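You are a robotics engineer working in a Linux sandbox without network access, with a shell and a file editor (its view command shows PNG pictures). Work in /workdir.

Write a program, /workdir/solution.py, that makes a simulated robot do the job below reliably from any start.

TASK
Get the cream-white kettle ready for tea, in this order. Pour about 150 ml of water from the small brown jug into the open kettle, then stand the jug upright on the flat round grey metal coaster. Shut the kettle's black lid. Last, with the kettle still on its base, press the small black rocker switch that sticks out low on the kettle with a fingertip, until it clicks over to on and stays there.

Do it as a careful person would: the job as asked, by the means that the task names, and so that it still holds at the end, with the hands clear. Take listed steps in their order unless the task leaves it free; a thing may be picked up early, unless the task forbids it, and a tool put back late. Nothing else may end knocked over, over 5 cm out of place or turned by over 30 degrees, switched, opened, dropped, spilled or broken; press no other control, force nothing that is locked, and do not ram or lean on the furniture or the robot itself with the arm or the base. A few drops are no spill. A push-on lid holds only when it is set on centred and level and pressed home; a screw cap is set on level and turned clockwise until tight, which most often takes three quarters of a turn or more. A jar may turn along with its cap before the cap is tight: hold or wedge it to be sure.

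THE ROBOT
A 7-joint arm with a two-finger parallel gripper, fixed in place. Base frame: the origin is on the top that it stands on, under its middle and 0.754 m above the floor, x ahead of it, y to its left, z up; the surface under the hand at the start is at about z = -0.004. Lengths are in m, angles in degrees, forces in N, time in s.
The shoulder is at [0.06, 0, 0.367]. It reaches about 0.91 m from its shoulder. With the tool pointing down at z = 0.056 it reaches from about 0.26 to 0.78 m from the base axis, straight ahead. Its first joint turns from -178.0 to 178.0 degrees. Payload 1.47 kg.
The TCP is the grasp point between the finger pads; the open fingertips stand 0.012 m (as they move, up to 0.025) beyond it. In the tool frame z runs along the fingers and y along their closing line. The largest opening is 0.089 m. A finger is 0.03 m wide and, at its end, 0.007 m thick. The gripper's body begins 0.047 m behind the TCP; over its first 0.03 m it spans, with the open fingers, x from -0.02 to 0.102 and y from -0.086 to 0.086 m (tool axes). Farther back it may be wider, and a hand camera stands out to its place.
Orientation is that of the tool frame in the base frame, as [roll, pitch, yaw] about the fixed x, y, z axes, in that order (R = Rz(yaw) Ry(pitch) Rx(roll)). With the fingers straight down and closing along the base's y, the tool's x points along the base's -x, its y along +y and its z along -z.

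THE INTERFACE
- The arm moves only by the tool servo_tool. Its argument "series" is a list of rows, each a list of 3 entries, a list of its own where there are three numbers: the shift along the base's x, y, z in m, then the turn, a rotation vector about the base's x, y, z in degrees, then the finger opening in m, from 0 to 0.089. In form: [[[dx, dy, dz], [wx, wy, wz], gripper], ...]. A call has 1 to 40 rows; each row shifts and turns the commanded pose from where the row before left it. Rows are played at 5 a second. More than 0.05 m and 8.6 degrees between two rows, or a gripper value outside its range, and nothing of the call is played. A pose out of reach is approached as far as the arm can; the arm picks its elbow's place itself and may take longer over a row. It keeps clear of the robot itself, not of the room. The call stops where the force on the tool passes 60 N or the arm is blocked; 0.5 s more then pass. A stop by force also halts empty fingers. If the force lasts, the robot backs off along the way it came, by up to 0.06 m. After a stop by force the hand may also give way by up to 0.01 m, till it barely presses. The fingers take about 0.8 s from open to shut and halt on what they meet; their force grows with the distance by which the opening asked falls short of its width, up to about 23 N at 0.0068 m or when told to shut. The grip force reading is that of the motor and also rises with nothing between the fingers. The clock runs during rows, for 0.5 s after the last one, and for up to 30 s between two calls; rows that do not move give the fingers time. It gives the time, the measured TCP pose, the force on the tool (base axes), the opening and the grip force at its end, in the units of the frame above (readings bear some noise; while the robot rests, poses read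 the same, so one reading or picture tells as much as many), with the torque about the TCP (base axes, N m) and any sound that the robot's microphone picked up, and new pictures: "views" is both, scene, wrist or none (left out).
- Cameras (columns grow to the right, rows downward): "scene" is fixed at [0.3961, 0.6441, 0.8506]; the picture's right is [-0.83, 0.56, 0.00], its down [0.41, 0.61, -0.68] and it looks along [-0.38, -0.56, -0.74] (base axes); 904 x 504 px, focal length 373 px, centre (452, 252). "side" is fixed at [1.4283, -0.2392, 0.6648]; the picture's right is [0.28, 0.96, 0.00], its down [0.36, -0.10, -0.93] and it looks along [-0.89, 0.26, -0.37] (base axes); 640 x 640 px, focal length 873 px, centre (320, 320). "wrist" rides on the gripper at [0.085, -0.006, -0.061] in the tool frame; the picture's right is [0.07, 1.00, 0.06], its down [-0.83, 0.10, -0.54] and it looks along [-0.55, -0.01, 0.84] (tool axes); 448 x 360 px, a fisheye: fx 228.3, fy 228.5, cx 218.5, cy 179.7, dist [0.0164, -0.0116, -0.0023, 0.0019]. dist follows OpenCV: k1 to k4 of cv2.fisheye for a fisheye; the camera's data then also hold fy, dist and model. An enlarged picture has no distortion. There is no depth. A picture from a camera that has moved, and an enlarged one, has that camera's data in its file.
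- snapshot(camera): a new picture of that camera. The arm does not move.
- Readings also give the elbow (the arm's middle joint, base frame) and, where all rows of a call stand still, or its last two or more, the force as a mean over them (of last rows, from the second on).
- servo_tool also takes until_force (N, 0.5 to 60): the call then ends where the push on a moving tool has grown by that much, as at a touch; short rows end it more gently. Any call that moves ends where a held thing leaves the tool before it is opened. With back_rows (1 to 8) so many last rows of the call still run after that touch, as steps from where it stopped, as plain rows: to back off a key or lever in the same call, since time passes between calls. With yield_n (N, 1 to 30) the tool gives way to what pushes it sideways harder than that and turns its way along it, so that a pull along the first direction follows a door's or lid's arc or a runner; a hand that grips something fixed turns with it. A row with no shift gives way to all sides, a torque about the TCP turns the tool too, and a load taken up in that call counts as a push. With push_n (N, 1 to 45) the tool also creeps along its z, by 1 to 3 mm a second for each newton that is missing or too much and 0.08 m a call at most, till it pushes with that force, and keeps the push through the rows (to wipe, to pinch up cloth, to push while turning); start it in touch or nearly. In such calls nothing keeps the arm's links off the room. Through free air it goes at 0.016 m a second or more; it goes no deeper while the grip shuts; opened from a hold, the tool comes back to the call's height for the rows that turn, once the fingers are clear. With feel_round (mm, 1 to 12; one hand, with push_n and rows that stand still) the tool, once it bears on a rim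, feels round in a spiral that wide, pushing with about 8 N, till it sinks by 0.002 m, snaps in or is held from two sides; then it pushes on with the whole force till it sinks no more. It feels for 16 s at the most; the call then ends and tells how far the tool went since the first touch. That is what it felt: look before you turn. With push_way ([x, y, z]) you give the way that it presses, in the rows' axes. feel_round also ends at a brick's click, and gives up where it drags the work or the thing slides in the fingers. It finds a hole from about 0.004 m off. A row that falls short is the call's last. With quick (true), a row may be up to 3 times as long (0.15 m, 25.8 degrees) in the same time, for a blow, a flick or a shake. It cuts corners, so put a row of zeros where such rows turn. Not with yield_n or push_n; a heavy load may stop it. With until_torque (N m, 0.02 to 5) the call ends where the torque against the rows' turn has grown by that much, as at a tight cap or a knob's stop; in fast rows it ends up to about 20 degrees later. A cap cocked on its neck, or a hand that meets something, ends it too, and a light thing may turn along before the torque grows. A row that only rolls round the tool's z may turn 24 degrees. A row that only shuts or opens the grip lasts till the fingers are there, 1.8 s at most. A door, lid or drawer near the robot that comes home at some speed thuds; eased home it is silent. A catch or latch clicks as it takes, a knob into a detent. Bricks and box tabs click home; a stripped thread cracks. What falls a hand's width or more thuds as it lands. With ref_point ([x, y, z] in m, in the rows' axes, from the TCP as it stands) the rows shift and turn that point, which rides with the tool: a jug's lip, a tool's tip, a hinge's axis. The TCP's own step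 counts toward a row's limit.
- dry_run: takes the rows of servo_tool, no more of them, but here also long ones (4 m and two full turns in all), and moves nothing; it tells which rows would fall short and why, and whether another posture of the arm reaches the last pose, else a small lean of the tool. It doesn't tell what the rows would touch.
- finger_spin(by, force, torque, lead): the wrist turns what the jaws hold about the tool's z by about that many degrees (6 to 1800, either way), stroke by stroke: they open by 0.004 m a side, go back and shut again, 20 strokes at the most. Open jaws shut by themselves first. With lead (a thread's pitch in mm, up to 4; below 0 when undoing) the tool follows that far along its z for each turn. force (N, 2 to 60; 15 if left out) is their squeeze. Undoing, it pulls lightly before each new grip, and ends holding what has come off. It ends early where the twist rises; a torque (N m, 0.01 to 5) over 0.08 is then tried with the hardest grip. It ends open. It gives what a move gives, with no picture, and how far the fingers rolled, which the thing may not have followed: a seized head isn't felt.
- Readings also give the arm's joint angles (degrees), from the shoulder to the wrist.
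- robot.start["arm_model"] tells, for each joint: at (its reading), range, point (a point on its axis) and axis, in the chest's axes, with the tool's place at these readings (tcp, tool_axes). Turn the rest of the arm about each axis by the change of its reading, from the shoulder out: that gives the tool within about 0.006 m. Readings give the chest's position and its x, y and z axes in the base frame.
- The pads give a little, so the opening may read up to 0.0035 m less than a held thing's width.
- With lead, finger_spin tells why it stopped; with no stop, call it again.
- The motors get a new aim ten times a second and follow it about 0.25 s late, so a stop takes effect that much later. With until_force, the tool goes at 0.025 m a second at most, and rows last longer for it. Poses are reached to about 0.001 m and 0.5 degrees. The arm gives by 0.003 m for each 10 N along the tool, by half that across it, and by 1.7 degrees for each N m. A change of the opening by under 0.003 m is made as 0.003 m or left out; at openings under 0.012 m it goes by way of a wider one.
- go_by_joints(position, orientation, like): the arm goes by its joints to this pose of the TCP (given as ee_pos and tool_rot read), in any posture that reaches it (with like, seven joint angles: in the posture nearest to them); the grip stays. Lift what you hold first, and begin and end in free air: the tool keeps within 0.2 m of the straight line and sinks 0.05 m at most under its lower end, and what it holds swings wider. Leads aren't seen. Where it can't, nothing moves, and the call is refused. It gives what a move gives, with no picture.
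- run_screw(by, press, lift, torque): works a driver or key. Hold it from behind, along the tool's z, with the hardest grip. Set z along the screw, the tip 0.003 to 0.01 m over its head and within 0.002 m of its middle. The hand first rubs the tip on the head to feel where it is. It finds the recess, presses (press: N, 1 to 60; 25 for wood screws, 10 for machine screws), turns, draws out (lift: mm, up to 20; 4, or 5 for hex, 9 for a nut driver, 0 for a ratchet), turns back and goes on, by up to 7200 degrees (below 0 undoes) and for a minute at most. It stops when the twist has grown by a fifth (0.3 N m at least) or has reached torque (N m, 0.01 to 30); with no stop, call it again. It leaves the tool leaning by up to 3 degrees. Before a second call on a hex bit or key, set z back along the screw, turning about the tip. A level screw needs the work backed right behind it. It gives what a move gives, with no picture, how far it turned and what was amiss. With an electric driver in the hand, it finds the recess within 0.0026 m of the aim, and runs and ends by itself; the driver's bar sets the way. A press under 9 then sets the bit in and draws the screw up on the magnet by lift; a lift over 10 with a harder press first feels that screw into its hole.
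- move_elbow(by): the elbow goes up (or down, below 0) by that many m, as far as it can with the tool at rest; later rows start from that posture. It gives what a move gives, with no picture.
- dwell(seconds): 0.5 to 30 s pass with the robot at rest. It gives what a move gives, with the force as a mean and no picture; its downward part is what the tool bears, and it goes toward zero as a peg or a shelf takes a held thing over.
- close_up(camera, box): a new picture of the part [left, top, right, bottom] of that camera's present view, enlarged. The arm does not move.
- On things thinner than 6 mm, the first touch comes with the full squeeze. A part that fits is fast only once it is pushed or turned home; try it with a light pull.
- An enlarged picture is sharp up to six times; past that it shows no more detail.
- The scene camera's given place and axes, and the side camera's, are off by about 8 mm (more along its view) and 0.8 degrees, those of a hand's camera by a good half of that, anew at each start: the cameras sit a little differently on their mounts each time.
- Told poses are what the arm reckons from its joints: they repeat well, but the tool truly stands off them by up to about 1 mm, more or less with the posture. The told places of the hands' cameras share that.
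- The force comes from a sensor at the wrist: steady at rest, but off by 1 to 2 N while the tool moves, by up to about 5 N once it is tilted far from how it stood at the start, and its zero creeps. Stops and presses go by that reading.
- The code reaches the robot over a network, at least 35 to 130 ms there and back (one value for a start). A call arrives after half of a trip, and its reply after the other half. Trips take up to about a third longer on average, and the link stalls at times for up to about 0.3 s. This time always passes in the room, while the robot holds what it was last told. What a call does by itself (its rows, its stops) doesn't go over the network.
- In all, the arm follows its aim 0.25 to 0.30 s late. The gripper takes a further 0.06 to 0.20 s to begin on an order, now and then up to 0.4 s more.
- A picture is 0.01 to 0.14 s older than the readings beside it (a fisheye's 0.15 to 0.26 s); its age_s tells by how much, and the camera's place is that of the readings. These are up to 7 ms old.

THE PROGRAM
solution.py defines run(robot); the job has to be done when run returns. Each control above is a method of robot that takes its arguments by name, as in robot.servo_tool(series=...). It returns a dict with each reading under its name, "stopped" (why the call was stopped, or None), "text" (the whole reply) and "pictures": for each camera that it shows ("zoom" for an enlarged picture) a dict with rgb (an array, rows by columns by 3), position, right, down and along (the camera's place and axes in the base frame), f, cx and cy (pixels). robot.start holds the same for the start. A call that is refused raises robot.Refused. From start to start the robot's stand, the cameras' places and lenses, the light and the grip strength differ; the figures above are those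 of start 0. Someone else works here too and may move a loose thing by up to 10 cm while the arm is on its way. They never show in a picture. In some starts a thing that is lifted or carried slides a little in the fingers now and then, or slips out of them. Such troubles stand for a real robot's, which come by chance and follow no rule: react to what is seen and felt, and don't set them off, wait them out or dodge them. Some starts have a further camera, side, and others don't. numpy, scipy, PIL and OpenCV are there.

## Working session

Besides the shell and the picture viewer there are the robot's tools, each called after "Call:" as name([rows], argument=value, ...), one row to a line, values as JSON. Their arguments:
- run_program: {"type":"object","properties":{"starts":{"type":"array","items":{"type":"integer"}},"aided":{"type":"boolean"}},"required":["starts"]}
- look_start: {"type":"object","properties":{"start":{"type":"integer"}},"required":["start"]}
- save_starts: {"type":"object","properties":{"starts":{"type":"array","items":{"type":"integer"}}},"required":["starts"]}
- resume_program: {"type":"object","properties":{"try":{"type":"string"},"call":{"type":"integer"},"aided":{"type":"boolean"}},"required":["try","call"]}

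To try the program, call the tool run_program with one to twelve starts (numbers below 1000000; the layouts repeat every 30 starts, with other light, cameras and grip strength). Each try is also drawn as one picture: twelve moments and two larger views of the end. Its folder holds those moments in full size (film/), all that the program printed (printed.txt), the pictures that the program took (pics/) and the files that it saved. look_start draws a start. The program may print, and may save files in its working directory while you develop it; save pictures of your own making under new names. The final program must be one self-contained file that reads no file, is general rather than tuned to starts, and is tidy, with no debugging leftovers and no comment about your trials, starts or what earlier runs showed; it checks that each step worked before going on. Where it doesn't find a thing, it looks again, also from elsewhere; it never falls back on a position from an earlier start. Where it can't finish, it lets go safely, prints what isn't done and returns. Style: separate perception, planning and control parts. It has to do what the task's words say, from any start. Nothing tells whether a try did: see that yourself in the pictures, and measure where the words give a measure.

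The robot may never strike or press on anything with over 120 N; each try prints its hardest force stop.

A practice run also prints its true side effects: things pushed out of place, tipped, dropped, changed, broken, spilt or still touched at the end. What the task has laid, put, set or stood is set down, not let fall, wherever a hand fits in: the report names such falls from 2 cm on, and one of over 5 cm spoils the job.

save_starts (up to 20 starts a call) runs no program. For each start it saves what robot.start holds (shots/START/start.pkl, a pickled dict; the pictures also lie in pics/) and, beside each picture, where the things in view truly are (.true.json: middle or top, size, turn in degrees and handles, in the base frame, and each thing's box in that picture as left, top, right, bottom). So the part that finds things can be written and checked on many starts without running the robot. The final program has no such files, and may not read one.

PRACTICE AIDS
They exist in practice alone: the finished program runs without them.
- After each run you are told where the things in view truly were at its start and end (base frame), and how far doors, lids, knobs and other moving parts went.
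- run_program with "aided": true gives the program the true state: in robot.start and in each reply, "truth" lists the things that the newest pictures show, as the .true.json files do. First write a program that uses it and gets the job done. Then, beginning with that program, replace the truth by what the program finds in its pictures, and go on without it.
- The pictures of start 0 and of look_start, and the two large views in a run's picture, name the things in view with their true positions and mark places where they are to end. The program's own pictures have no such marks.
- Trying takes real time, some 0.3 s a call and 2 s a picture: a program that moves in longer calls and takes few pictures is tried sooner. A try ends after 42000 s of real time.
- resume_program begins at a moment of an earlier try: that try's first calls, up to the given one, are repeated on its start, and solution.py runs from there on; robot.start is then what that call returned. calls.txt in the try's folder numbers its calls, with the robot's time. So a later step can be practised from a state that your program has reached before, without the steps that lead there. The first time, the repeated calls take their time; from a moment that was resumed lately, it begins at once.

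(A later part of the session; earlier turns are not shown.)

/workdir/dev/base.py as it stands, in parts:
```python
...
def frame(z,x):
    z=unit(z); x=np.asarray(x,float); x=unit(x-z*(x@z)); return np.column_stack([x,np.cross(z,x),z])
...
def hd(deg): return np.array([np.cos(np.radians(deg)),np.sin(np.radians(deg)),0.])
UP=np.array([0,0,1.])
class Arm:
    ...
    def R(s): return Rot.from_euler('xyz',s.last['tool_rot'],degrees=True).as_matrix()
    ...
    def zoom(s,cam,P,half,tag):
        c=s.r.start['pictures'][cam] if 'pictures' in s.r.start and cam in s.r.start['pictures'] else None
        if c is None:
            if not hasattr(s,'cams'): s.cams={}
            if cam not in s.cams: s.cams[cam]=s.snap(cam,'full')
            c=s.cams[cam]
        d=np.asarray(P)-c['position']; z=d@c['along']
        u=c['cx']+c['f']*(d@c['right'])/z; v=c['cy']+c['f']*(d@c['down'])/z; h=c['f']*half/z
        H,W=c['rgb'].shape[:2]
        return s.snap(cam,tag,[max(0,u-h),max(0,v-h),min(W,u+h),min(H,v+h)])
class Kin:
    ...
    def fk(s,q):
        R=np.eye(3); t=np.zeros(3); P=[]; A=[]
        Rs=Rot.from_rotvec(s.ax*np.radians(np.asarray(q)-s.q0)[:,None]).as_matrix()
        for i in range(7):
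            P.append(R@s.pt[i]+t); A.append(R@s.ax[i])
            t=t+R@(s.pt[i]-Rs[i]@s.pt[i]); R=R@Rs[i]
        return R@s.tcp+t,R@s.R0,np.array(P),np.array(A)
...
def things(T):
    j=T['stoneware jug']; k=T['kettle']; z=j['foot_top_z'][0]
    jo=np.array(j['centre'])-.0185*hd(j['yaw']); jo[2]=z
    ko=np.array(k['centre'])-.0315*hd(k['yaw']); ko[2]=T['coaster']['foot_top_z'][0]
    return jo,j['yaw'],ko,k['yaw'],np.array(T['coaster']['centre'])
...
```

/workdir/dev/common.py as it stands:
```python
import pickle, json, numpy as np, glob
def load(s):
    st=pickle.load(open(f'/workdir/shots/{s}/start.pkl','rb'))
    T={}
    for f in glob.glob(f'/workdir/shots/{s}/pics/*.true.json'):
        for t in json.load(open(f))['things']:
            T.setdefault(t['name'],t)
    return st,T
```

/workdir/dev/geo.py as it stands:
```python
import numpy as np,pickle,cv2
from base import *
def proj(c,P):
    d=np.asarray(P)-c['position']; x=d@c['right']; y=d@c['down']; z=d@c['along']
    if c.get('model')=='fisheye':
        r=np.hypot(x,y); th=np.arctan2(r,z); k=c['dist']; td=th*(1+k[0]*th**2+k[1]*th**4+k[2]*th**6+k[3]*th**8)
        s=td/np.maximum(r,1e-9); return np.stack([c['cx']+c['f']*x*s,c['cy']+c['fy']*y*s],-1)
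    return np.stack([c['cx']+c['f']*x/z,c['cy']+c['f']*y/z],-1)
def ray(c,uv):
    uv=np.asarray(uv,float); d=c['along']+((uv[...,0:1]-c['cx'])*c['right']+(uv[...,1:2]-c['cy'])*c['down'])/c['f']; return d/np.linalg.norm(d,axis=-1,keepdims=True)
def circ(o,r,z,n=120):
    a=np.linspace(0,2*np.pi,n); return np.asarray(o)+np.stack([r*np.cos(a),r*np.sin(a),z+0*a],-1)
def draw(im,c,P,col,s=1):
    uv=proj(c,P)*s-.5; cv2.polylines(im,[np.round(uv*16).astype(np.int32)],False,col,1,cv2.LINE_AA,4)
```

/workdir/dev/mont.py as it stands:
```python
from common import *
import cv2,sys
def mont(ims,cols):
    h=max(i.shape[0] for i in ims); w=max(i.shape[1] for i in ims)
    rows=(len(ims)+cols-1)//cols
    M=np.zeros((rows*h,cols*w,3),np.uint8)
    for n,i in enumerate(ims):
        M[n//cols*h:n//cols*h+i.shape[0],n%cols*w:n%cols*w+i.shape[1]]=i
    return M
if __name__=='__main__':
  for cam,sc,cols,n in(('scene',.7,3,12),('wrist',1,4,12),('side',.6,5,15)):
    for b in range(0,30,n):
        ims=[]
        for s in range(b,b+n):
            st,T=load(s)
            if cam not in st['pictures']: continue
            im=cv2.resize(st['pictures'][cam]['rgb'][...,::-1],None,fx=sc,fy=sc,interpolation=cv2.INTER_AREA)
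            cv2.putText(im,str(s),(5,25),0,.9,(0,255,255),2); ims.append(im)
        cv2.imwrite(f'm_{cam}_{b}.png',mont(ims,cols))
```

View /workdir/dev/v.png

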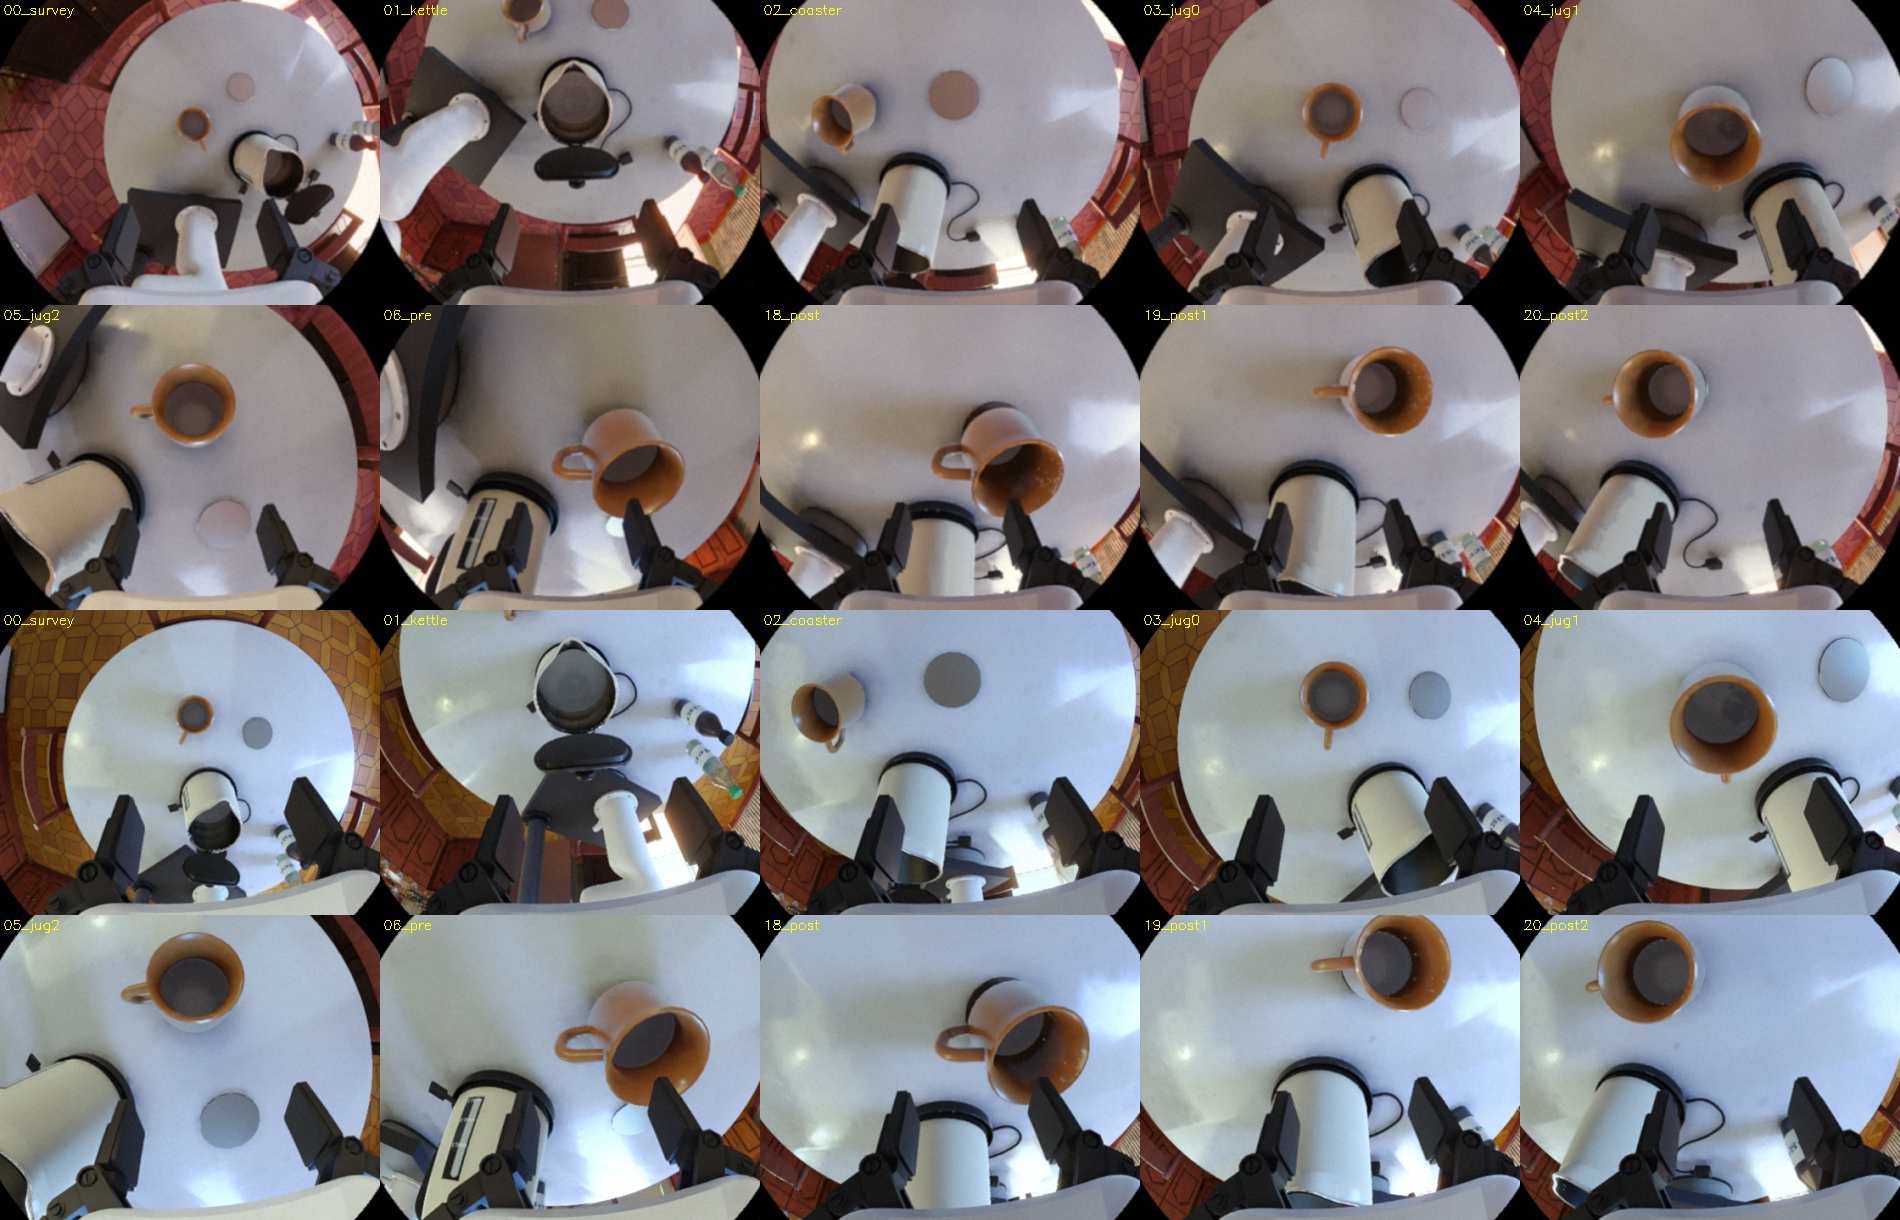

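```bash
cd /workdir/dev; cat > t4.py <<'E'
from geo import *
from common import *
from mont import mont
import glob
ims=[]
def plat(im,c,S):
    for z in(.1,.065): draw(im,c,np.array([[.14,-.13,z],[.14,.2,z],[-.12,.2,z],[-.12,-.13,z],[.14,-.13,z]]),(0,255,0),S)
def ket(im,c,T,S,off=np.zeros(3)):
    jo,jy,ko,ky,co=things(T); ko=ko+off; F=hd(ky+180); L=np.cross(UP,F)
    for r,z in((.059,.211),(.077,.03),(.092,.025),(.092,0)): draw(im,c,circ(ko,r,z),(0,255,0),S)
    H=ko-F*.0615+UP*.215; d=F*np.cos(np.radians(82))+UP*np.sin(np.radians(82)); a=np.linspace(0,6.3,60)
    draw(im,c,H+d*.059+.057*(np.outer(np.cos(a),d)+np.outer(np.sin(a),L)),(0,0,255),S)
    o=hd(ky-60); t=np.cross(UP,o)
    draw(im,c,ko+np.array([o*r+t*w+UP*.043 for r,w in((.098,.013),(.124,.013),(.124,-.013),(.098,-.013),(.098,.013))]),(0,0,255),S)
    draw(im,c,ko+np.array([-F*r+UP*z for r,z in((.062,.195),(.11,.195),(.126,.175),(.126,.08),(.11,.065),(.075,.065))]),(0,0,255),S)
for s in(9,6):
    st,T=load(s); c=st['pictures']['scene']; im=c['rgb'][...,::-1].copy(); plat(im,c,1); ims.append(im)
for f in('007_start26/00','007_start26/01'):
    d=pickle.load(open(glob.glob(f'../runs/{f}*.pkl')[0],'rb')); c=d['pic']; im=cv2.resize(c['rgb'][...,::-1],None,fx=2,fy=2,interpolation=cv2.INTER_CUBIC); plat(im,c,2); ket(im,c,d['truth'],2); ims.append(im)
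for f,off in(('003_start12/01',[0,0,-.008]),('003_start12/04',[0,0,0])):
    d=pickle.load(open(glob.glob(f'../runs/{f}*.pkl')[0],'rb')); c=d['pic']; im=c['rgb'][...,::-1].copy(); plat(im,c,1); ket(im,c,d['truth'],1,np.array(off)); ims.append(im)
cv2.imwrite('v.png',np.vstack([mont(ims[:2],2)[:,:1790],mont(ims[2:4],2)[:,:1790],mont(ims[4:],2)[:,:1790]]))
E
python3 t4.py
```

```text
(no output)
```

View /workdir/dev/v.png

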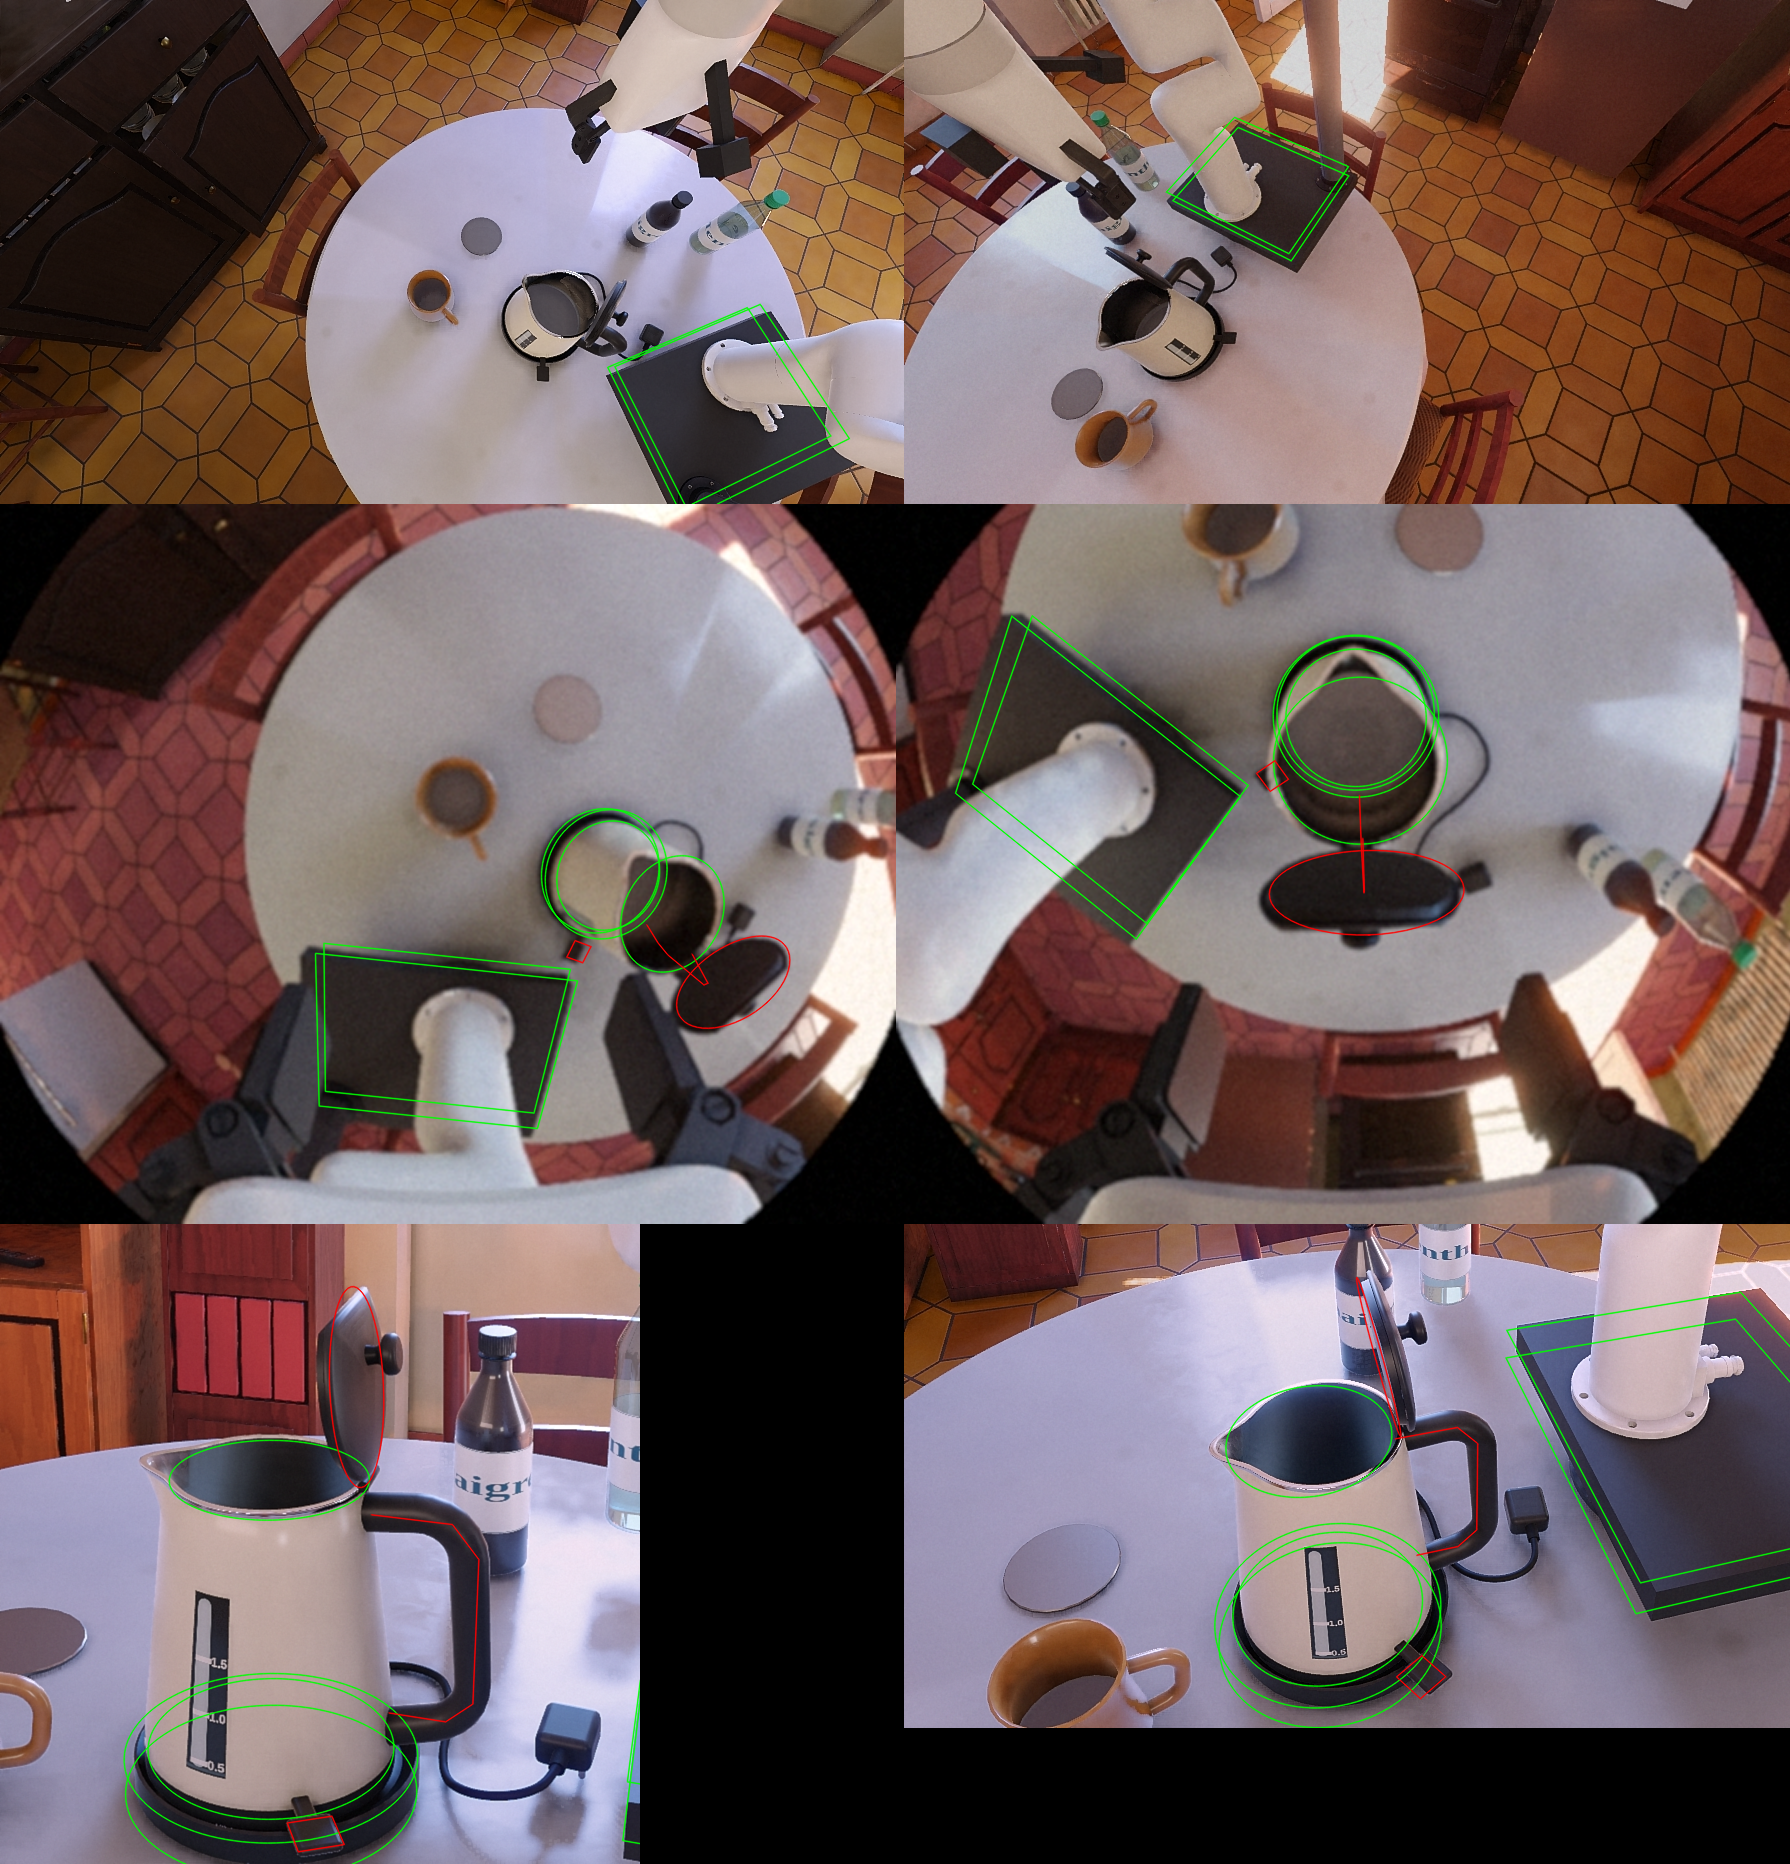

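```bash
cd /workdir/dev; cat > t5.py <<'E'
from geo import *
import glob
np.set_printoptions(precision=1,suppress=True,linewidth=200)
segs=[]
for d in sorted(glob.glob('../runs/007_*')):
    st,log=pickle.load(open(d+'/log.pk','rb')); K=Kin(st)
    log=[l for l in log if 'ee_pos' in l]
    for a,b in zip(log,log[1:]):
        if any('reach' in k for k in list(a)+list(b)): continue
        qa,qb=np.array(a['joint angles']),np.array(b['joint angles'])
        if abs(qa-qb).max()>8: segs.append((d[-7:],b['clock'],K,qa,qb))
def sim(K,qa,qb,W,n=12):
    pa,Ra=K.fk(qa)[:2]; pb,Rb=K.fk(qb)[:2]; w=Rot.from_matrix(Rb@Ra.T).as_rotvec(); q=qa.copy()
    for t in list(np.linspace(0,1,n+1)[1:])+[1]:
        p=pa+(pb-pa)*t; R=Rot.from_rotvec(w*t).as_matrix()@Ra
        p1,R1,P,A=K.fk(q); e=np.r_[p-p1,.3*Rot.from_matrix(R@R1.T).as_rotvec()]; J=np.vstack([np.cross(A,p1-P).T,.3*A.T])
        q+=np.degrees((W[:,None]*J.T)@np.linalg.solve((J*W)@J.T+1e-5*np.eye(6),e))
    return q
E=np.array([abs(sim(K,qa,qb,np.ones(7))-qb).max() for _,_,K,qa,qb in segs]); print(len(E),np.percentile(E,[50,75,90,100]))
for i in np.argsort(-E)[:14]:
    d,c,K,qa,qb=segs[i]; print(d,c,qa,qb,sim(K,qa,qb,np.ones(7))-qb)
E
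python3 t5.py
```

```text
232 [ 0.4  0.8  2.1 32.7]
_start2 6.2 [-43.4 -24.7  -0.1 126.8   0.   58.    0.2] [-83.5 -43.1  10.  140.6   7.1  81.9 -35.4] [ 32.7  -0.6 -23.   -0.1 -15.9   0.3  18. ]
_start2 73.2 [-173.7  -24.5  102.4  109.1   25.9   67.5  -38.5] [-175.6  -57.   100.1  114.4   62.2   68.9  -59.5] [ -9.9  22.   18.1   2.5 -22.4 -16.8  12.5]
_start2 74.9 [-175.6  -57.   100.1  114.4   62.2   68.9  -59.5] [-175.5  -78.3   98.6  114.1   82.5   77.4  -65.8] [ -4.1  16.1  10.6   0.8 -12.5 -14.9   3.2]
start26 17.2 [ 26.6 -25.4 -23.1 165.6 -14.9  39.  -12.8] [  82.2  -24.2  -98.9  137.5   -7.3   57.1 -128.8] [ 3.6  6.8 -3.8  0.1  7.8 -0.4 -6.4]
_start1 41.4 [-72.2 -23.4   5.1 140.7   1.7  62.7 -22.6] [-80.  -38.1   7.1 150.7   4.5  67.5 -30. ] [ 6.4  0.3 -5.5  0.  -3.7 -0.2  3.5]
start11 17.6 [ 22.1 -28.1 -26.5 166.6 -19.3  40.8 -23. ] [  86.5  -25.9 -105.3  132.7  -10.7   62.  -134.9] [ 4.3  5.4 -4.7  0.2  6.  -0.7 -5. ]
_start6 122.6 [  1.9 -38.8  36.7 143.8  14.2  70.3  -0.4] [-25.7   0.5  61.3 160.6 -24.2  22.3  31.3] [-5.6 -0.3  5.5  0.2  0.1 -0.4 -0.1]
_start6 132.3 [-31.3   0.2  67.1 160.8 -23.7  22.2  31. ] [  0.  -39.8  38.  143.7  15.6  70.9  -1.4] [-4.4 -2.3  3.3 -0.2  3.1  1.  -3. ]
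_start2 8.6 [-83.5 -43.1  10.  140.6   7.1  81.9 -35.4] [-80.4  10.   13.9  93.1  -2.3  77.1 -24.4] [-3.9  0.2  4.4 -0.  -0.8  0.   0.6]
_start2 10.2 [-80.4  10.   13.9  93.1  -2.3  77.1 -24.4] [-85.7  10.8  17.1 115.6  -3.8  54.1 -24.8] [ 4.  -0.2 -4.2  0.   1.  -0.  -0.7]
_start0 121.0 [  1.8 -29.1  45.9 133.6  12.7  71.   13.7] [-13.9  11.3  59.5 150.  -34.8  32.3  51.2] [-3.9  1.7  3.7 -0.3 -2.8  1.   2. ]
_start1 68.1 [-74.8   0.3  13.7 117.5  -0.3  61.9 -15.2] [-88.8  15.8   7.8  97.9  -2.4  66.1 -34.5] [ 2.9 -0.1 -3.3  0.   1.  -0.  -0.7]
_start9 14.1 [ 54.    6.6   4.1 123.2 -10.3  36.7  29.7] [54.6 30.9  0.4 99.4  0.3 49.7 31.8] [-2.8  0.1  3.3 -0.  -2.2  0.   1.4]
_start8 5.8 [ 14.9 -10.    3.3 113.6   0.9  56.4  -0.8] [ 17.7 -30.4   4.4 132.9   1.9  77.2  18.2] [-3.1 -0.1  2.4 -0.   1.3  0.1 -1.3]
```

```bash
mkdir -p /workdir/src; cd /workdir/src; cat > a_head.py <<'E'
"""Get the kettle ready for tea: pour from the jug, stand the jug on its coaster,
shut the kettle's lid and press its switch.

Lengths are in m, angles in degrees, forces in N and volumes in ml.
"""
from dataclasses import dataclass, field, replace
from itertools import product

import cv2
import numpy as np
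from scipy.ndimage import gaussian_filter1d, map_coordinates, maximum_filter
from scipy.optimize import least_squares
from scipy.spatial.transform import Rotation

# ======================================================================================
# Geometry, and the shapes of the things
# ======================================================================================

UP = np.array([0.0, 0.0, 1.0])
SHOULDER = np.array([0.06, 0.0, 0.367])

# The jug, from the middle of its foot, x toward its handle. Profiles are (radius, height).
JUG_HEIGHT, JUG_RIM, JUG_WALL = 0.111, 0.045, 0.003
JUG_PROFILE = np.array([(0.035, 0.0), (0.049, 0.033), (0.0395, 0.086), (JUG_RIM, JUG_HEIGHT)])
JUG_HANDLE = np.array([(0.046, 0.0935), (0.066, 0.092), (0.075, 0.087), (0.080, 0.077),
                       (0.079, 0.052), (0.074, 0.043), (0.066, 0.040), (0.054, 0.038)])
JUG_HANDLE_TUBE = 0.006

# The kettle, from the table under its axis, x toward its spout.
KETTLE_HEIGHT, KETTLE_RIM = 0.211, 0.061
KETTLE_FOOT, KETTLE_FOOT_HEIGHT = 0.077, 0.030
BASE_RADIUS, BASE_HEIGHT = 0.089, 0.024
SPOUT_REACH = 0.078
KETTLE_HANDLE = np.array([(-0.066, 0.195), (-0.105, 0.193), (-0.121, 0.175),
                          (-0.121, 0.085), (-0.108, 0.066), (-0.078, 0.063)])
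KETTLE_HANDLE_TUBE = 0.011
HINGE = np.array([-0.0615, 0.0, 0.215])
LID_RADIUS, LID_OPEN = 0.060, 82.0
KNOB_ALONG, KNOB_HEIGHT, KNOB_RADIUS = 0.074, 0.031, 0.011
SWITCH_BEARING = 120.0
SWITCH_PIVOT = (0.072, 0.039)
PADDLE_SPAN, PADDLE_HALF_WIDTH, PADDLE_HALF_THICKNESS = (0.027, 0.054), 0.013, 0.0035
SWITCH_ON = 14.0

COASTER_RADIUS, COASTER_HEIGHT = 0.05, 0.004


def unit(v):
    return v / np.linalg.norm(v, axis=-1, keepdims=True)


def heading(angle):
    """The level unit vector(s) at these angles from the x axis."""
    a = np.radians(angle)
    return np.stack([np.cos(a), np.sin(a), np.zeros_like(a)], axis=-1)


def bearing(v):
    return float(np.degrees(np.arctan2(v[1], v[0])))


def turn(axis, angle):
    return Rotation.from_rotvec(np.asarray(axis) * angle, degrees=True).as_matrix()


def ring(radius, height, count=24):
    return radius * heading(np.arange(count) * 360.0 / count) + height * UP


def upright_curve(pairs, count):
    """Evenly spaced points on a line of (x, z) pairs."""
    run = np.r_[0, np.cumsum(np.linalg.norm(np.diff(pairs, axis=0), axis=1))]
    at = np.linspace(0, run[-1], count)
    return np.c_[np.interp(at, run, pairs[:, 0]), np.zeros(count), np.interp(at, run, pairs[:, 1])]


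def jug_radius(height):
    return np.interp(height, JUG_PROFILE[:, 1], JUG_PROFILE[:, 0])


@dataclass
class Pose:
    p: np.ndarray
    R: np.ndarray

    def apply(self, points):
        return self.p + np.asarray(points) @ self.R.T

    def __matmul__(self, other):
        return Pose(self.apply(other.p), self.R @ other.R)

    def inverse(self):
        return Pose(-self.p @ self.R, self.R.T)

    def shifted(self, by):
        return Pose(self.p + by, self.R)

    def raised_to(self, z):
        return self.shifted(UP * max(0.0, z - self.p[2]))

    def change_to(self, other):
        """The shift and the rotation vector, in base axes, that lead to the other pose."""
        return other.p - self.p, Rotation.from_matrix(other.R @ self.R.T).as_rotvec(degrees=True)

    def steps_to(self, other, step, swing):
        """Poses on the straight way to the other pose, at most so far apart."""
        shift, twist = self.change_to(other)
        count = int(np.ceil(max(1, np.linalg.norm(shift) / step, np.linalg.norm(twist) / swing)))
        return [Pose(self.p + shift * t, turn(twist, t) @ self.R)
                for t in np.arange(1, count + 1) / count]


@dataclass(eq=False)
class Thing:
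    """Something that stands upright, with the round edges of it that were seen."""
    foot: np.ndarray
    yaw: float = 0.0
    size: float = 1.0
    sightings: list = field(default_factory=list)

    @property
    def pose(self):
        return Pose(self.foot, turn(UP, self.yaw))

    def at(self, points):
        return self.pose.apply(self.size * np.asarray(points))


def lid_pose(angle):
    """The lid in the kettle's frame: x from the hinge across it, z out of its top."""
    return Pose(HINGE, turn([0, -1, 0], angle))


def switch_pose(angle):
    """The switch in the kettle's frame: x from its pivot along the paddle."""
    return Pose(heading(SWITCH_BEARING) * SWITCH_PIVOT[0] + UP * SWITCH_PIVOT[1],
                turn(UP, SWITCH_BEARING) @ turn([0, 1, 0], angle))


E
cat > b_perc.py <<'E'
# ======================================================================================
# Perception
# ======================================================================================

class View:
    """A picture, its colours taken relative to the table's, and its camera.

    A hand camera's view also has the tool's axes and the mount correction: a shift in the
    tool's axes and a turn in the camera's, one array that all such views share.
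    """

    def __init__(self, picture, tool_axes=np.eye(3), mount=np.zeros(6)):
        self.picture, self.tool_axes, self.mount = picture, tool_axes, mount
        self.told = Pose(np.array(picture["position"], float),
                         np.column_stack([picture[k] for k in ("right", "down", "along")]))
        rgb = cv2.GaussianBlur(np.asarray(picture["rgb"], np.float32), (0, 0), 0.6)
        self.colour = rgb / self._table_colour(rgb)
        red, blue = self.colour[..., 0], self.colour[..., 2]
        self.light = self.colour.mean(axis=2)
        self.warmth = red - blue
        self.tint = self.warmth / (red + blue + 0.08)
        self.brown = np.clip((self.tint - 0.12) / 0.2, 0, 1)
        self.dark = np.clip((0.7 - self.light) / 0.35, 0, 1)

    @staticmethod
    def _table_colour(rgb):
        pixels = rgb[::3, ::3].reshape(-1, 3) + 1
        level = pixels.mean(axis=1)
        warm = (pixels[:, 0] - pixels[:, 2]) / level
        bright = level >= 0.5 * np.percentile(level, 80)
        pale = warm <= max(0.2, np.percentile(warm[bright], 30))
        return np.median(pixels[bright & pale], axis=0)

    def camera(self, mount=None):
        mount = self.mount if mount is None else mount
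        return Pose(self.told.p + self.tool_axes @ mount[:3], self.told.R @ turn(mount[3:], 1))

    def project(self, points):
        """Array coordinates (column, row) of points in the base frame."""
        lens = self.picture
        x, y, z = np.moveaxis(self.camera().inverse().apply(points), -1, 0)
        if lens.get("model") == "fisheye":
            off = np.maximum(np.hypot(x, y), 1e-9)
            angle = np.minimum(np.arctan2(off, z), 1.6)
            gain = angle * np.polyval(np.r_[lens["dist"][::-1], 1], angle ** 2) / off
        else:
            gain = 1 / np.maximum(z, 0.01)
        return np.stack([lens["cx"] + lens["f"] * x * gain,
                         lens["cy"] + lens.get("fy", lens["f"]) * y * gain], axis=-1) - 0.5

    def sample(self, layer, points, outside=0.0):
        column, row = np.moveaxis(self.project(points), -1, 0)
        planes = [map_coordinates(plane, [row, column], order=1, cval=outside)
                  for plane in np.moveaxis(np.atleast_3d(layer), -1, 0)]
        return planes[0] if layer.ndim == 2 else np.stack(planes, axis=-1)


def table_grid(middle, reach, step):
    """A level square grid of places, indexed [x, y]."""
    span = np.arange(-round(reach / step), round(reach / step) + 1) * step
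    return middle + np.stack(np.broadcast_arrays(span[:, None], span[None], 0.0), axis=-1)


def within_reach(places):
    distance = np.linalg.norm((places - SHOULDER)[..., :2], axis=-1)
    return (distance > 0.14) & (distance < 0.85)


def best_places(score, places, count):
    peaks = np.argwhere(score == maximum_filter(score, 5))
    peaks = sorted(peaks, key=lambda i: -score[tuple(i)])[:count]
    return [(places[tuple(i)], float(score[tuple(i)])) for i in peaks]


def climb(score, start, steps, rounds):
    """Maximise a score by steps along each coordinate, halving them after every round."""
    best, value = np.array(start, float), score(start)
    for level in range(rounds):
        moves = np.vstack([np.diag(steps), -np.diag(steps)]) / 2 ** level
        for _ in range(12):
            values = [score(best + move) for move in moves]
            if max(values) <= value:
                break
            best, value = best + moves[np.argmax(values)], max(values)
    return best, value


def strongest_edges(view, layer, points, normals, band, sign=0):
    """For each point, how far along its normal the layer changes most, and how strongly.

    With a sign, only a rise (+1) or a fall (-1) counts; without, the layer has colours.
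    """
    offsets = np.linspace(-band, band, 25)
    values = view.sample(layer, points[:, None] + normals[:, None] * offsets[:, None], np.nan)
    slope = gaussian_filter1d(values, 1.2, axis=1, order=1, mode="nearest")
    strength = np.nan_to_num(sign * slope if sign else np.linalg.norm(slope, axis=-1))
    peak = np.clip(strength.argmax(axis=1), 1, len(offsets) - 2)
    before, top, after = (strength[np.arange(len(points)), peak + k] for k in (-1, 0, 1))
    part = np.clip(0.5 * (after - before) / np.maximum(2 * top - before - after, 1e-9), -1, 1)
    return offsets[peak] + part * (offsets[1] - offsets[0]), top


@dataclass
class Sighting:
    """A level round edge in one view: rays in the camera's frame, and the share found."""
    view: View
    rays: np.ndarray
    share: float
    centre: np.ndarray
    radius: float

    def misses(self, centre, radius, mount=None):
        """By how many pixels each ray misses this level circle."""
        camera = self.view.camera(mount)
        rays = self.rays @ camera.R.T
        reach = (centre[2] - camera.p[2]) / rays[:, 2]
        off = np.linalg.norm(camera.p + rays * reach[:, None] - centre, axis=1) - radius
        return off / reach * self.view.picture["f"]


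def trace_circle(view, layer, centre, radius, sign=0, band=0.012):
    """Follow a level round edge that lies near the given circle."""
    spokes = ring(1, 0, 72)
    terms = np.c_[spokes[:, :2], np.ones(len(spokes))]
    pixel = np.linalg.norm(view.camera().p - centre) / view.picture["f"]
    triples = np.array([(np.arange(3) * gap + first) % 72
                        for gap in (10, 16, 24) for first in range(0, 72, 2)])
    for width in (max(band, 4 * pixel), 4 * pixel, 3 * pixel):
        points = centre + radius * spokes
        offset, strength = strongest_edges(view, layer, points, spokes, width, sign)
        clear = strength > max(0.15 * np.percentile(strength, 75), 1e-3)
        guesses = np.linalg.solve(terms[triples], offset[triples][..., None])[..., 0]
        agree = (np.abs(guesses @ terms.T - offset) < max(0.8 * pixel, 0.1 * width)) & clear
        good = agree[agree.sum(axis=1).argmax()]
        change = np.linalg.lstsq(terms * good[:, None], offset * good, rcond=0.05)[0]
        centre, radius = centre + np.r_[change[:2], 0], radius + change[2]
    rays = unit(view.camera().inverse().apply((points + spokes * offset[:, None])[good]))
    return Sighting(view, rays, float(good.mean()), centre, radius)


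def jug_evidence(view, places):
    """How much each place looks like a brown jug with no brown around it."""
    sight = unit(places + 0.06 * UP - view.camera().p)
    across = unit(np.cross(sight, [0.01, 0.0, 1.0]))
    halo = np.stack([across, np.cross(sight, across), sight], axis=-2)
    around = places[..., None, :] + 0.06 * UP + ring(0.088, 0, 14) @ halo
    wall = places[..., None, :] + np.vstack([ring(0.041, 0.105, 12), ring(0.038, 0.085, 6)])
    return (view.sample(view.brown, wall).mean(axis=-1)
            - 2 * view.sample(view.brown, around).mean(axis=-1))


def find_jug(views, middle, reach):
    """Where about the jug stands, or None."""
    places = table_grid(middle, reach, max(0.004, reach / 90))
    score = np.mean([np.maximum(jug_evidence(view, places), 0) for view in views], axis=0)
    place, value = best_places(score * within_reach(places), places, 1)[0]
    return place if value > 0.45 / np.sqrt(len(views)) else None


def sight_jug_rim(view, place):
    rim = trace_circle(view, view.warmth, place + JUG_HEIGHT * UP, JUG_RIM, sign=-1)
    return rim if rim.share > 0.4 and abs(rim.radius / JUG_RIM - 1) < 0.16 else None


def find_handle(views, jug):
    """The direction of the jug's handle: where a narrow brown bar stands out from it."""
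    yaws = np.arange(0.0, 360.0, 0.5)
    bar = upright_curve(JUG_HANDLE[:5], 12)[2:] * jug.size
    points = jug.foot + heading(yaws)[:, None] * bar[:, :1] + UP * bar[:, 2:]
    side = heading(yaws + 90)[:, None]
    score = np.zeros(len(yaws))
    for view in views:
        on = np.mean([view.sample(view.warmth, points + side * d)
                      for d in (-0.004, 0, 0.004)], axis=0)
        beside = np.max([view.sample(view.warmth, points + side * d)
                         for d in (-0.011, 0.011)], axis=0)
        score += (on - beside).mean(axis=1)
    return float(yaws[gaussian_filter1d(score, 2, mode="wrap").argmax()])


def sight_water(view, jug):
    """The edge of the water in the jug: a grey disc against the brown wall behind it."""
    levels = np.arange(0.008, 0.1, 0.002)
    away = bearing(jug.foot - view.camera().p)
    spokes = heading(away + np.linspace(-75, 75, 41))

    def shore(level, extra=0.0):
        return jug.foot + jug.size * (spokes * (jug_radius(level) - JUG_WALL + extra) + UP * level)

    contrast = [np.median(view.sample(view.tint, shore(level, 0.002))
                          - view.sample(view.tint, shore(level, -0.003))) for level in levels]
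    level = levels[np.argmax(contrast)]
    if max(contrast) < 0.08:
        return None
    offset, strength = strongest_edges(view, view.tint, shore(level), spokes, 0.004, sign=1)
    good = strength > 0.4 * np.median(strength)
    rays = unit(view.camera().inverse().apply((shore(level) + spokes * offset[:, None])[good]))
    return Sighting(view, rays, float(good.mean()), jug.at(UP * level), jug_radius(level))


def find_coaster(views, middle, reach, others):
    """Where about a round edge of the coaster's size lies on the table, or None."""
    step = 0.0025
    places = table_grid(middle, reach + COASTER_RADIUS, step)
    spot = table_grid(np.zeros(3), COASTER_RADIUS + 0.01, step)
    spot = spot[..., 0] + 1j * spot[..., 1]
    band = np.exp(-0.5 * ((np.abs(spot) - COASTER_RADIUS) / 0.002) ** 2)
    pattern = band * np.exp(2j * np.angle(spot)) / band.sum()
    disc = (np.abs(spot) < COASTER_RADIUS + 0.01).astype(float)
    score = np.zeros(places.shape[:2])
    for view in views:
        top = places + COASTER_HEIGHT * UP
        plan = cv2.GaussianBlur(view.sample(view.colour, top), (0, 0), 1.0)
        slope = np.gradient(plan, axis=0) + 1j * np.gradient(plan, axis=1)
        grain = (slope ** 2).sum(axis=2) / ((np.abs(slope) ** 2).sum(axis=2) + 0.012 ** 2)
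        roundness = (cv2.filter2D(grain.real, -1, pattern.real)
                     + cv2.filter2D(grain.imag, -1, pattern.imag))
        foreign = (view.sample(view.tint, top) > 0.35) | (plan.mean(axis=2) < 0.15)
        score += np.maximum(roundness - 2 * cv2.filter2D(1.0 * foreign, -1, disc / disc.sum()), 0)
    for other in others:
        score[np.linalg.norm((places - other.foot)[..., :2], axis=-1) < 0.06] = 0
    place, value = best_places(score * within_reach(places) / len(views), places, 1)[0]
    return place if value > 0.45 / np.sqrt(len(views)) else None


def sight_coaster(view, place):
    edge = trace_circle(view, view.colour, place + COASTER_HEIGHT * UP, COASTER_RADIUS, band=0.007)
    return edge if edge.share > 0.55 and abs(edge.radius / COASTER_RADIUS - 1) < 0.12 else None


def lid_outline(angle):
    disc = [LID_RADIUS, 0, 0] + np.vstack([ring(LID_RADIUS, -0.003), ring(LID_RADIUS, 0.004)])
    return lid_pose(angle).apply(disc)


def paddle_outline(angle):
    return switch_pose(angle).apply(list(product(
        PADDLE_SPAN, (-PADDLE_HALF_WIDTH, PADDLE_HALF_WIDTH),
        (-PADDLE_HALF_THICKNESS, PADDLE_HALF_THICKNESS))))


def kettle_parts(eye, lid):
    """The kettle as convex parts (points, darkness), the farthest from the eye first."""
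    bar = upright_curve(KETTLE_HANDLE, 8)
    girth = KETTLE_HANDLE_TUBE * np.vstack([np.eye(3), -np.eye(3)])
    fittings = [np.vstack([a + girth, b + girth]) for a, b in zip(bar, bar[1:])]
    fittings.append(paddle_outline(0))
    facing = [unit(part.mean(axis=0)[:2]) @ eye[:2] > 0.03 for part in fittings]
    mouth = np.vstack([ring(KETTLE_RIM - 0.004, KETTLE_HEIGHT),
                       [SPOUT_REACH - 0.008, 0, KETTLE_HEIGHT]])
    body = np.vstack([ring(KETTLE_FOOT, KETTLE_FOOT_HEIGHT), ring(KETTLE_RIM, KETTLE_HEIGHT)])
    return ([(np.vstack([ring(BASE_RADIUS, 0), ring(BASE_RADIUS, BASE_HEIGHT)]), 1.0)]
            + [(part, 1.0) for part, near in zip(fittings, facing) if not near]
            + [(body, -0.5)]
            + [(part, 1.0) for part, near in zip(fittings, facing) if near]
            + [(mouth, 0.7), (lid_outline(lid), 1.0)])


def outline_match(view, thing, parts):
    """The area, in pixels, over which the drawn parts are as dark or light as the picture."""
    drawing = np.full(view.dark.shape, 100, np.uint8)
    pixels = view.project(thing.at(np.vstack([points for points, _ in parts])))
    ends = np.cumsum([len(points) for points, _ in parts])
    for corners, (_, darkness) in zip(np.split(pixels, ends[:-1]), parts):
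        hull = cv2.convexHull(np.round(corners * 16).astype(np.int32))
        cv2.fillConvexPoly(drawing, hull, int(100 + 100 * darkness), cv2.LINE_AA, 4)
    (left, top), (right, bottom) = np.maximum([pixels.min(axis=0), pixels.max(axis=0) + 2], 0)
    box = np.s_[int(top):int(bottom), int(left):int(right)]
    return float(((drawing[box] / 100 - 1) * (2 * view.dark[box] - 1)).sum())


def kettle_match(views, kettle, lid=LID_OPEN):
    """The mean area, in square metres, over which the views agree with the kettle's look."""
    total = 0.0
    for view in views:
        eye = kettle.pose.inverse().apply(view.camera().p)
        pixel = np.linalg.norm(eye - 0.2 * UP) / view.picture["f"]
        total += outline_match(view, kettle, kettle_parts(eye, lid)) * pixel ** 2
    return total / len(views)


def fit_kettle(views, kettle, lid=LID_OPEN, rounds=4):
    """Shift and turn the kettle till its drawing fits the views best."""
    drawn = [kettle_parts(kettle.pose.inverse().apply(view.camera().p), lid) for view in views]

    def moved(by):
        return replace(kettle, foot=kettle.foot + [by[0], by[1], 0], yaw=kettle.yaw + by[2])

    def match(by):
        return sum(outline_match(view, moved(by), parts) for view, parts in zip(views, drawn))

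    return moved(climb(match, np.zeros(3), [0.006, 0.006, 5.0], rounds)[0])


def kettle_evidence(view, places):
    """How much each place looks like a light body with a dark mouth on a dark base."""
    toward = unit((view.camera().p - places) * [1, 1, 0] + 1e-9)
    axes = np.stack([toward, np.cross(UP, toward), np.broadcast_to(UP, toward.shape)], axis=-2)
    front = heading(np.linspace(-50, 50, 6))

    def darkness(points, outside):
        return view.sample(view.dark, places[..., None, :] + points @ axes, outside).mean(axis=-1)

    return (darkness(ring(0.045, KETTLE_HEIGHT, 8), 0) + darkness(front * 0.085 + 0.018 * UP, 0)
            - darkness(np.vstack([front * 0.074 + 0.06 * UP, front * 0.063 + 0.18 * UP]), 1)
            - darkness(front * 0.115, 1))


def find_kettle(views, middle, reach):
    """The open kettle, or None."""
    places = table_grid(middle, reach, 0.008)
    score = np.mean([kettle_evidence(view, places) for view in views], axis=0)
    found = []
    for place, _ in best_places(np.where(within_reach(places), score, -2), places, 4):
        turned = max((Thing(place, yaw) for yaw in range(0, 360, 20)),
                     key=lambda kettle: kettle_match(views, kettle))
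        kettle = fit_kettle(views, turned, rounds=2)
        near = table_grid(kettle.foot, 0.008, 0.004)
        evidence = np.mean([kettle_evidence(view, near).max() for view in views])
        found.append((evidence * max(kettle_match(views, kettle), 0), kettle))
    value, kettle = max(found, key=lambda entry: entry[0])
    kettle.dbg = sorted([round(v, 4) for v, _ in found])
    return fit_kettle(views, kettle) if value > 0.010 else None


def adjust(mount, table, circles):
    """Fit the hand camera's mount, the table's height and the round things to all sightings.

    circles lists (thing, height of its foot over the table, radius and height of its edge).
    The mount and the things are changed in place; the table's height is returned.
    """
    def misfit(x):
        parts = [x[:3] / 0.004, x[3:6] / 0.4, x[6:7] / 0.015]
        for (thing, lift, radius, height), (u, v, size) in zip(circles, x[7:].reshape(-1, 3)):
            centre = np.array([u, v, x[6] + lift + height * size])
            parts.append([(size - 1) / 0.01])
            parts += [0.7 * seen.misses(centre, radius * size, x[:6]) for seen in thing.sightings]
        return np.concatenate(parts)

    start = np.concatenate([mount, [table]] + [[*c[0].foot[:2], c[0].size] for c in circles])
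    x = least_squares(misfit, start, x_scale="jac").x
    mount[:] = x[:6]
    for (thing, lift, _, _), (u, v, size) in zip(circles, x[7:].reshape(-1, 3)):
        thing.foot, thing.size = np.array([u, v, x[6] + lift]), size
    return float(x[6])


E
cd ../dev; cat > S.py <<'E'
import glob,pickle,time,sys
for _f in sorted(glob.glob('/workdir/src/[a-e]_*.py')): exec(compile(open(_f).read(),_f,'exec'))
from base import things
from common import load
np.set_printoptions(precision=1,suppress=True,linewidth=200)
def pk(d,tag): return pickle.load(open(sorted(glob.glob(f'{d}/*_{tag}.pkl'))[0],'rb'))
def wrap(a): return (a+180)%360-180
E
cat > p1.py <<'E'
from S import *
for s in range(40):
    st,T=load(s); jo,jy,ko,ky,co=things(T); V={k:View(p) for k,p in st['pictures'].items()}
    out=[]; t=time.time()
    for ks in(('scene','wrist','side'),('scene','wrist'),('wrist',)):
        j=find_jug([V[k] for k in ks],np.array([.2,0,0]),.8); out.append(None if j is None else round(np.linalg.norm((j-jo)[:2])*1e3))
    for ks in(('scene',),('wrist',)):
        k=find_kettle([V[k] for k in ks],jo,.45); out.append(None if k is None else (round(np.linalg.norm((k.foot-ko)[:2])*1e3),round(wrap(k.yaw-ky-180)),[float(v) for v in k.dbg[-2:]]))
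    c=find_coaster([V['wrist']],jo,.45,[Thing(jo),Thing(ko)]); out.append(None if c is None else round(np.linalg.norm((c-co)[:2])*1e3))
    print(s,out,round(time.time()-t,1))
E
python3 p1.py
```

```text
Traceback (most recent call last):
  File "/workdir/dev/p1.py", line 8, in <module>
    k=find_kettle([V[k] for k in ks],jo,.45); out.append(None if k is None else (round(np.linalg.norm((k.foot-ko)[:2])*1e3),round(wrap(k.yaw-ky-180)),[float(v) for v in k.dbg[-2:]]))
                                                                                                                                                                         ^^^^^
AttributeError: 'Thing' object has no attribute 'dbg'
```

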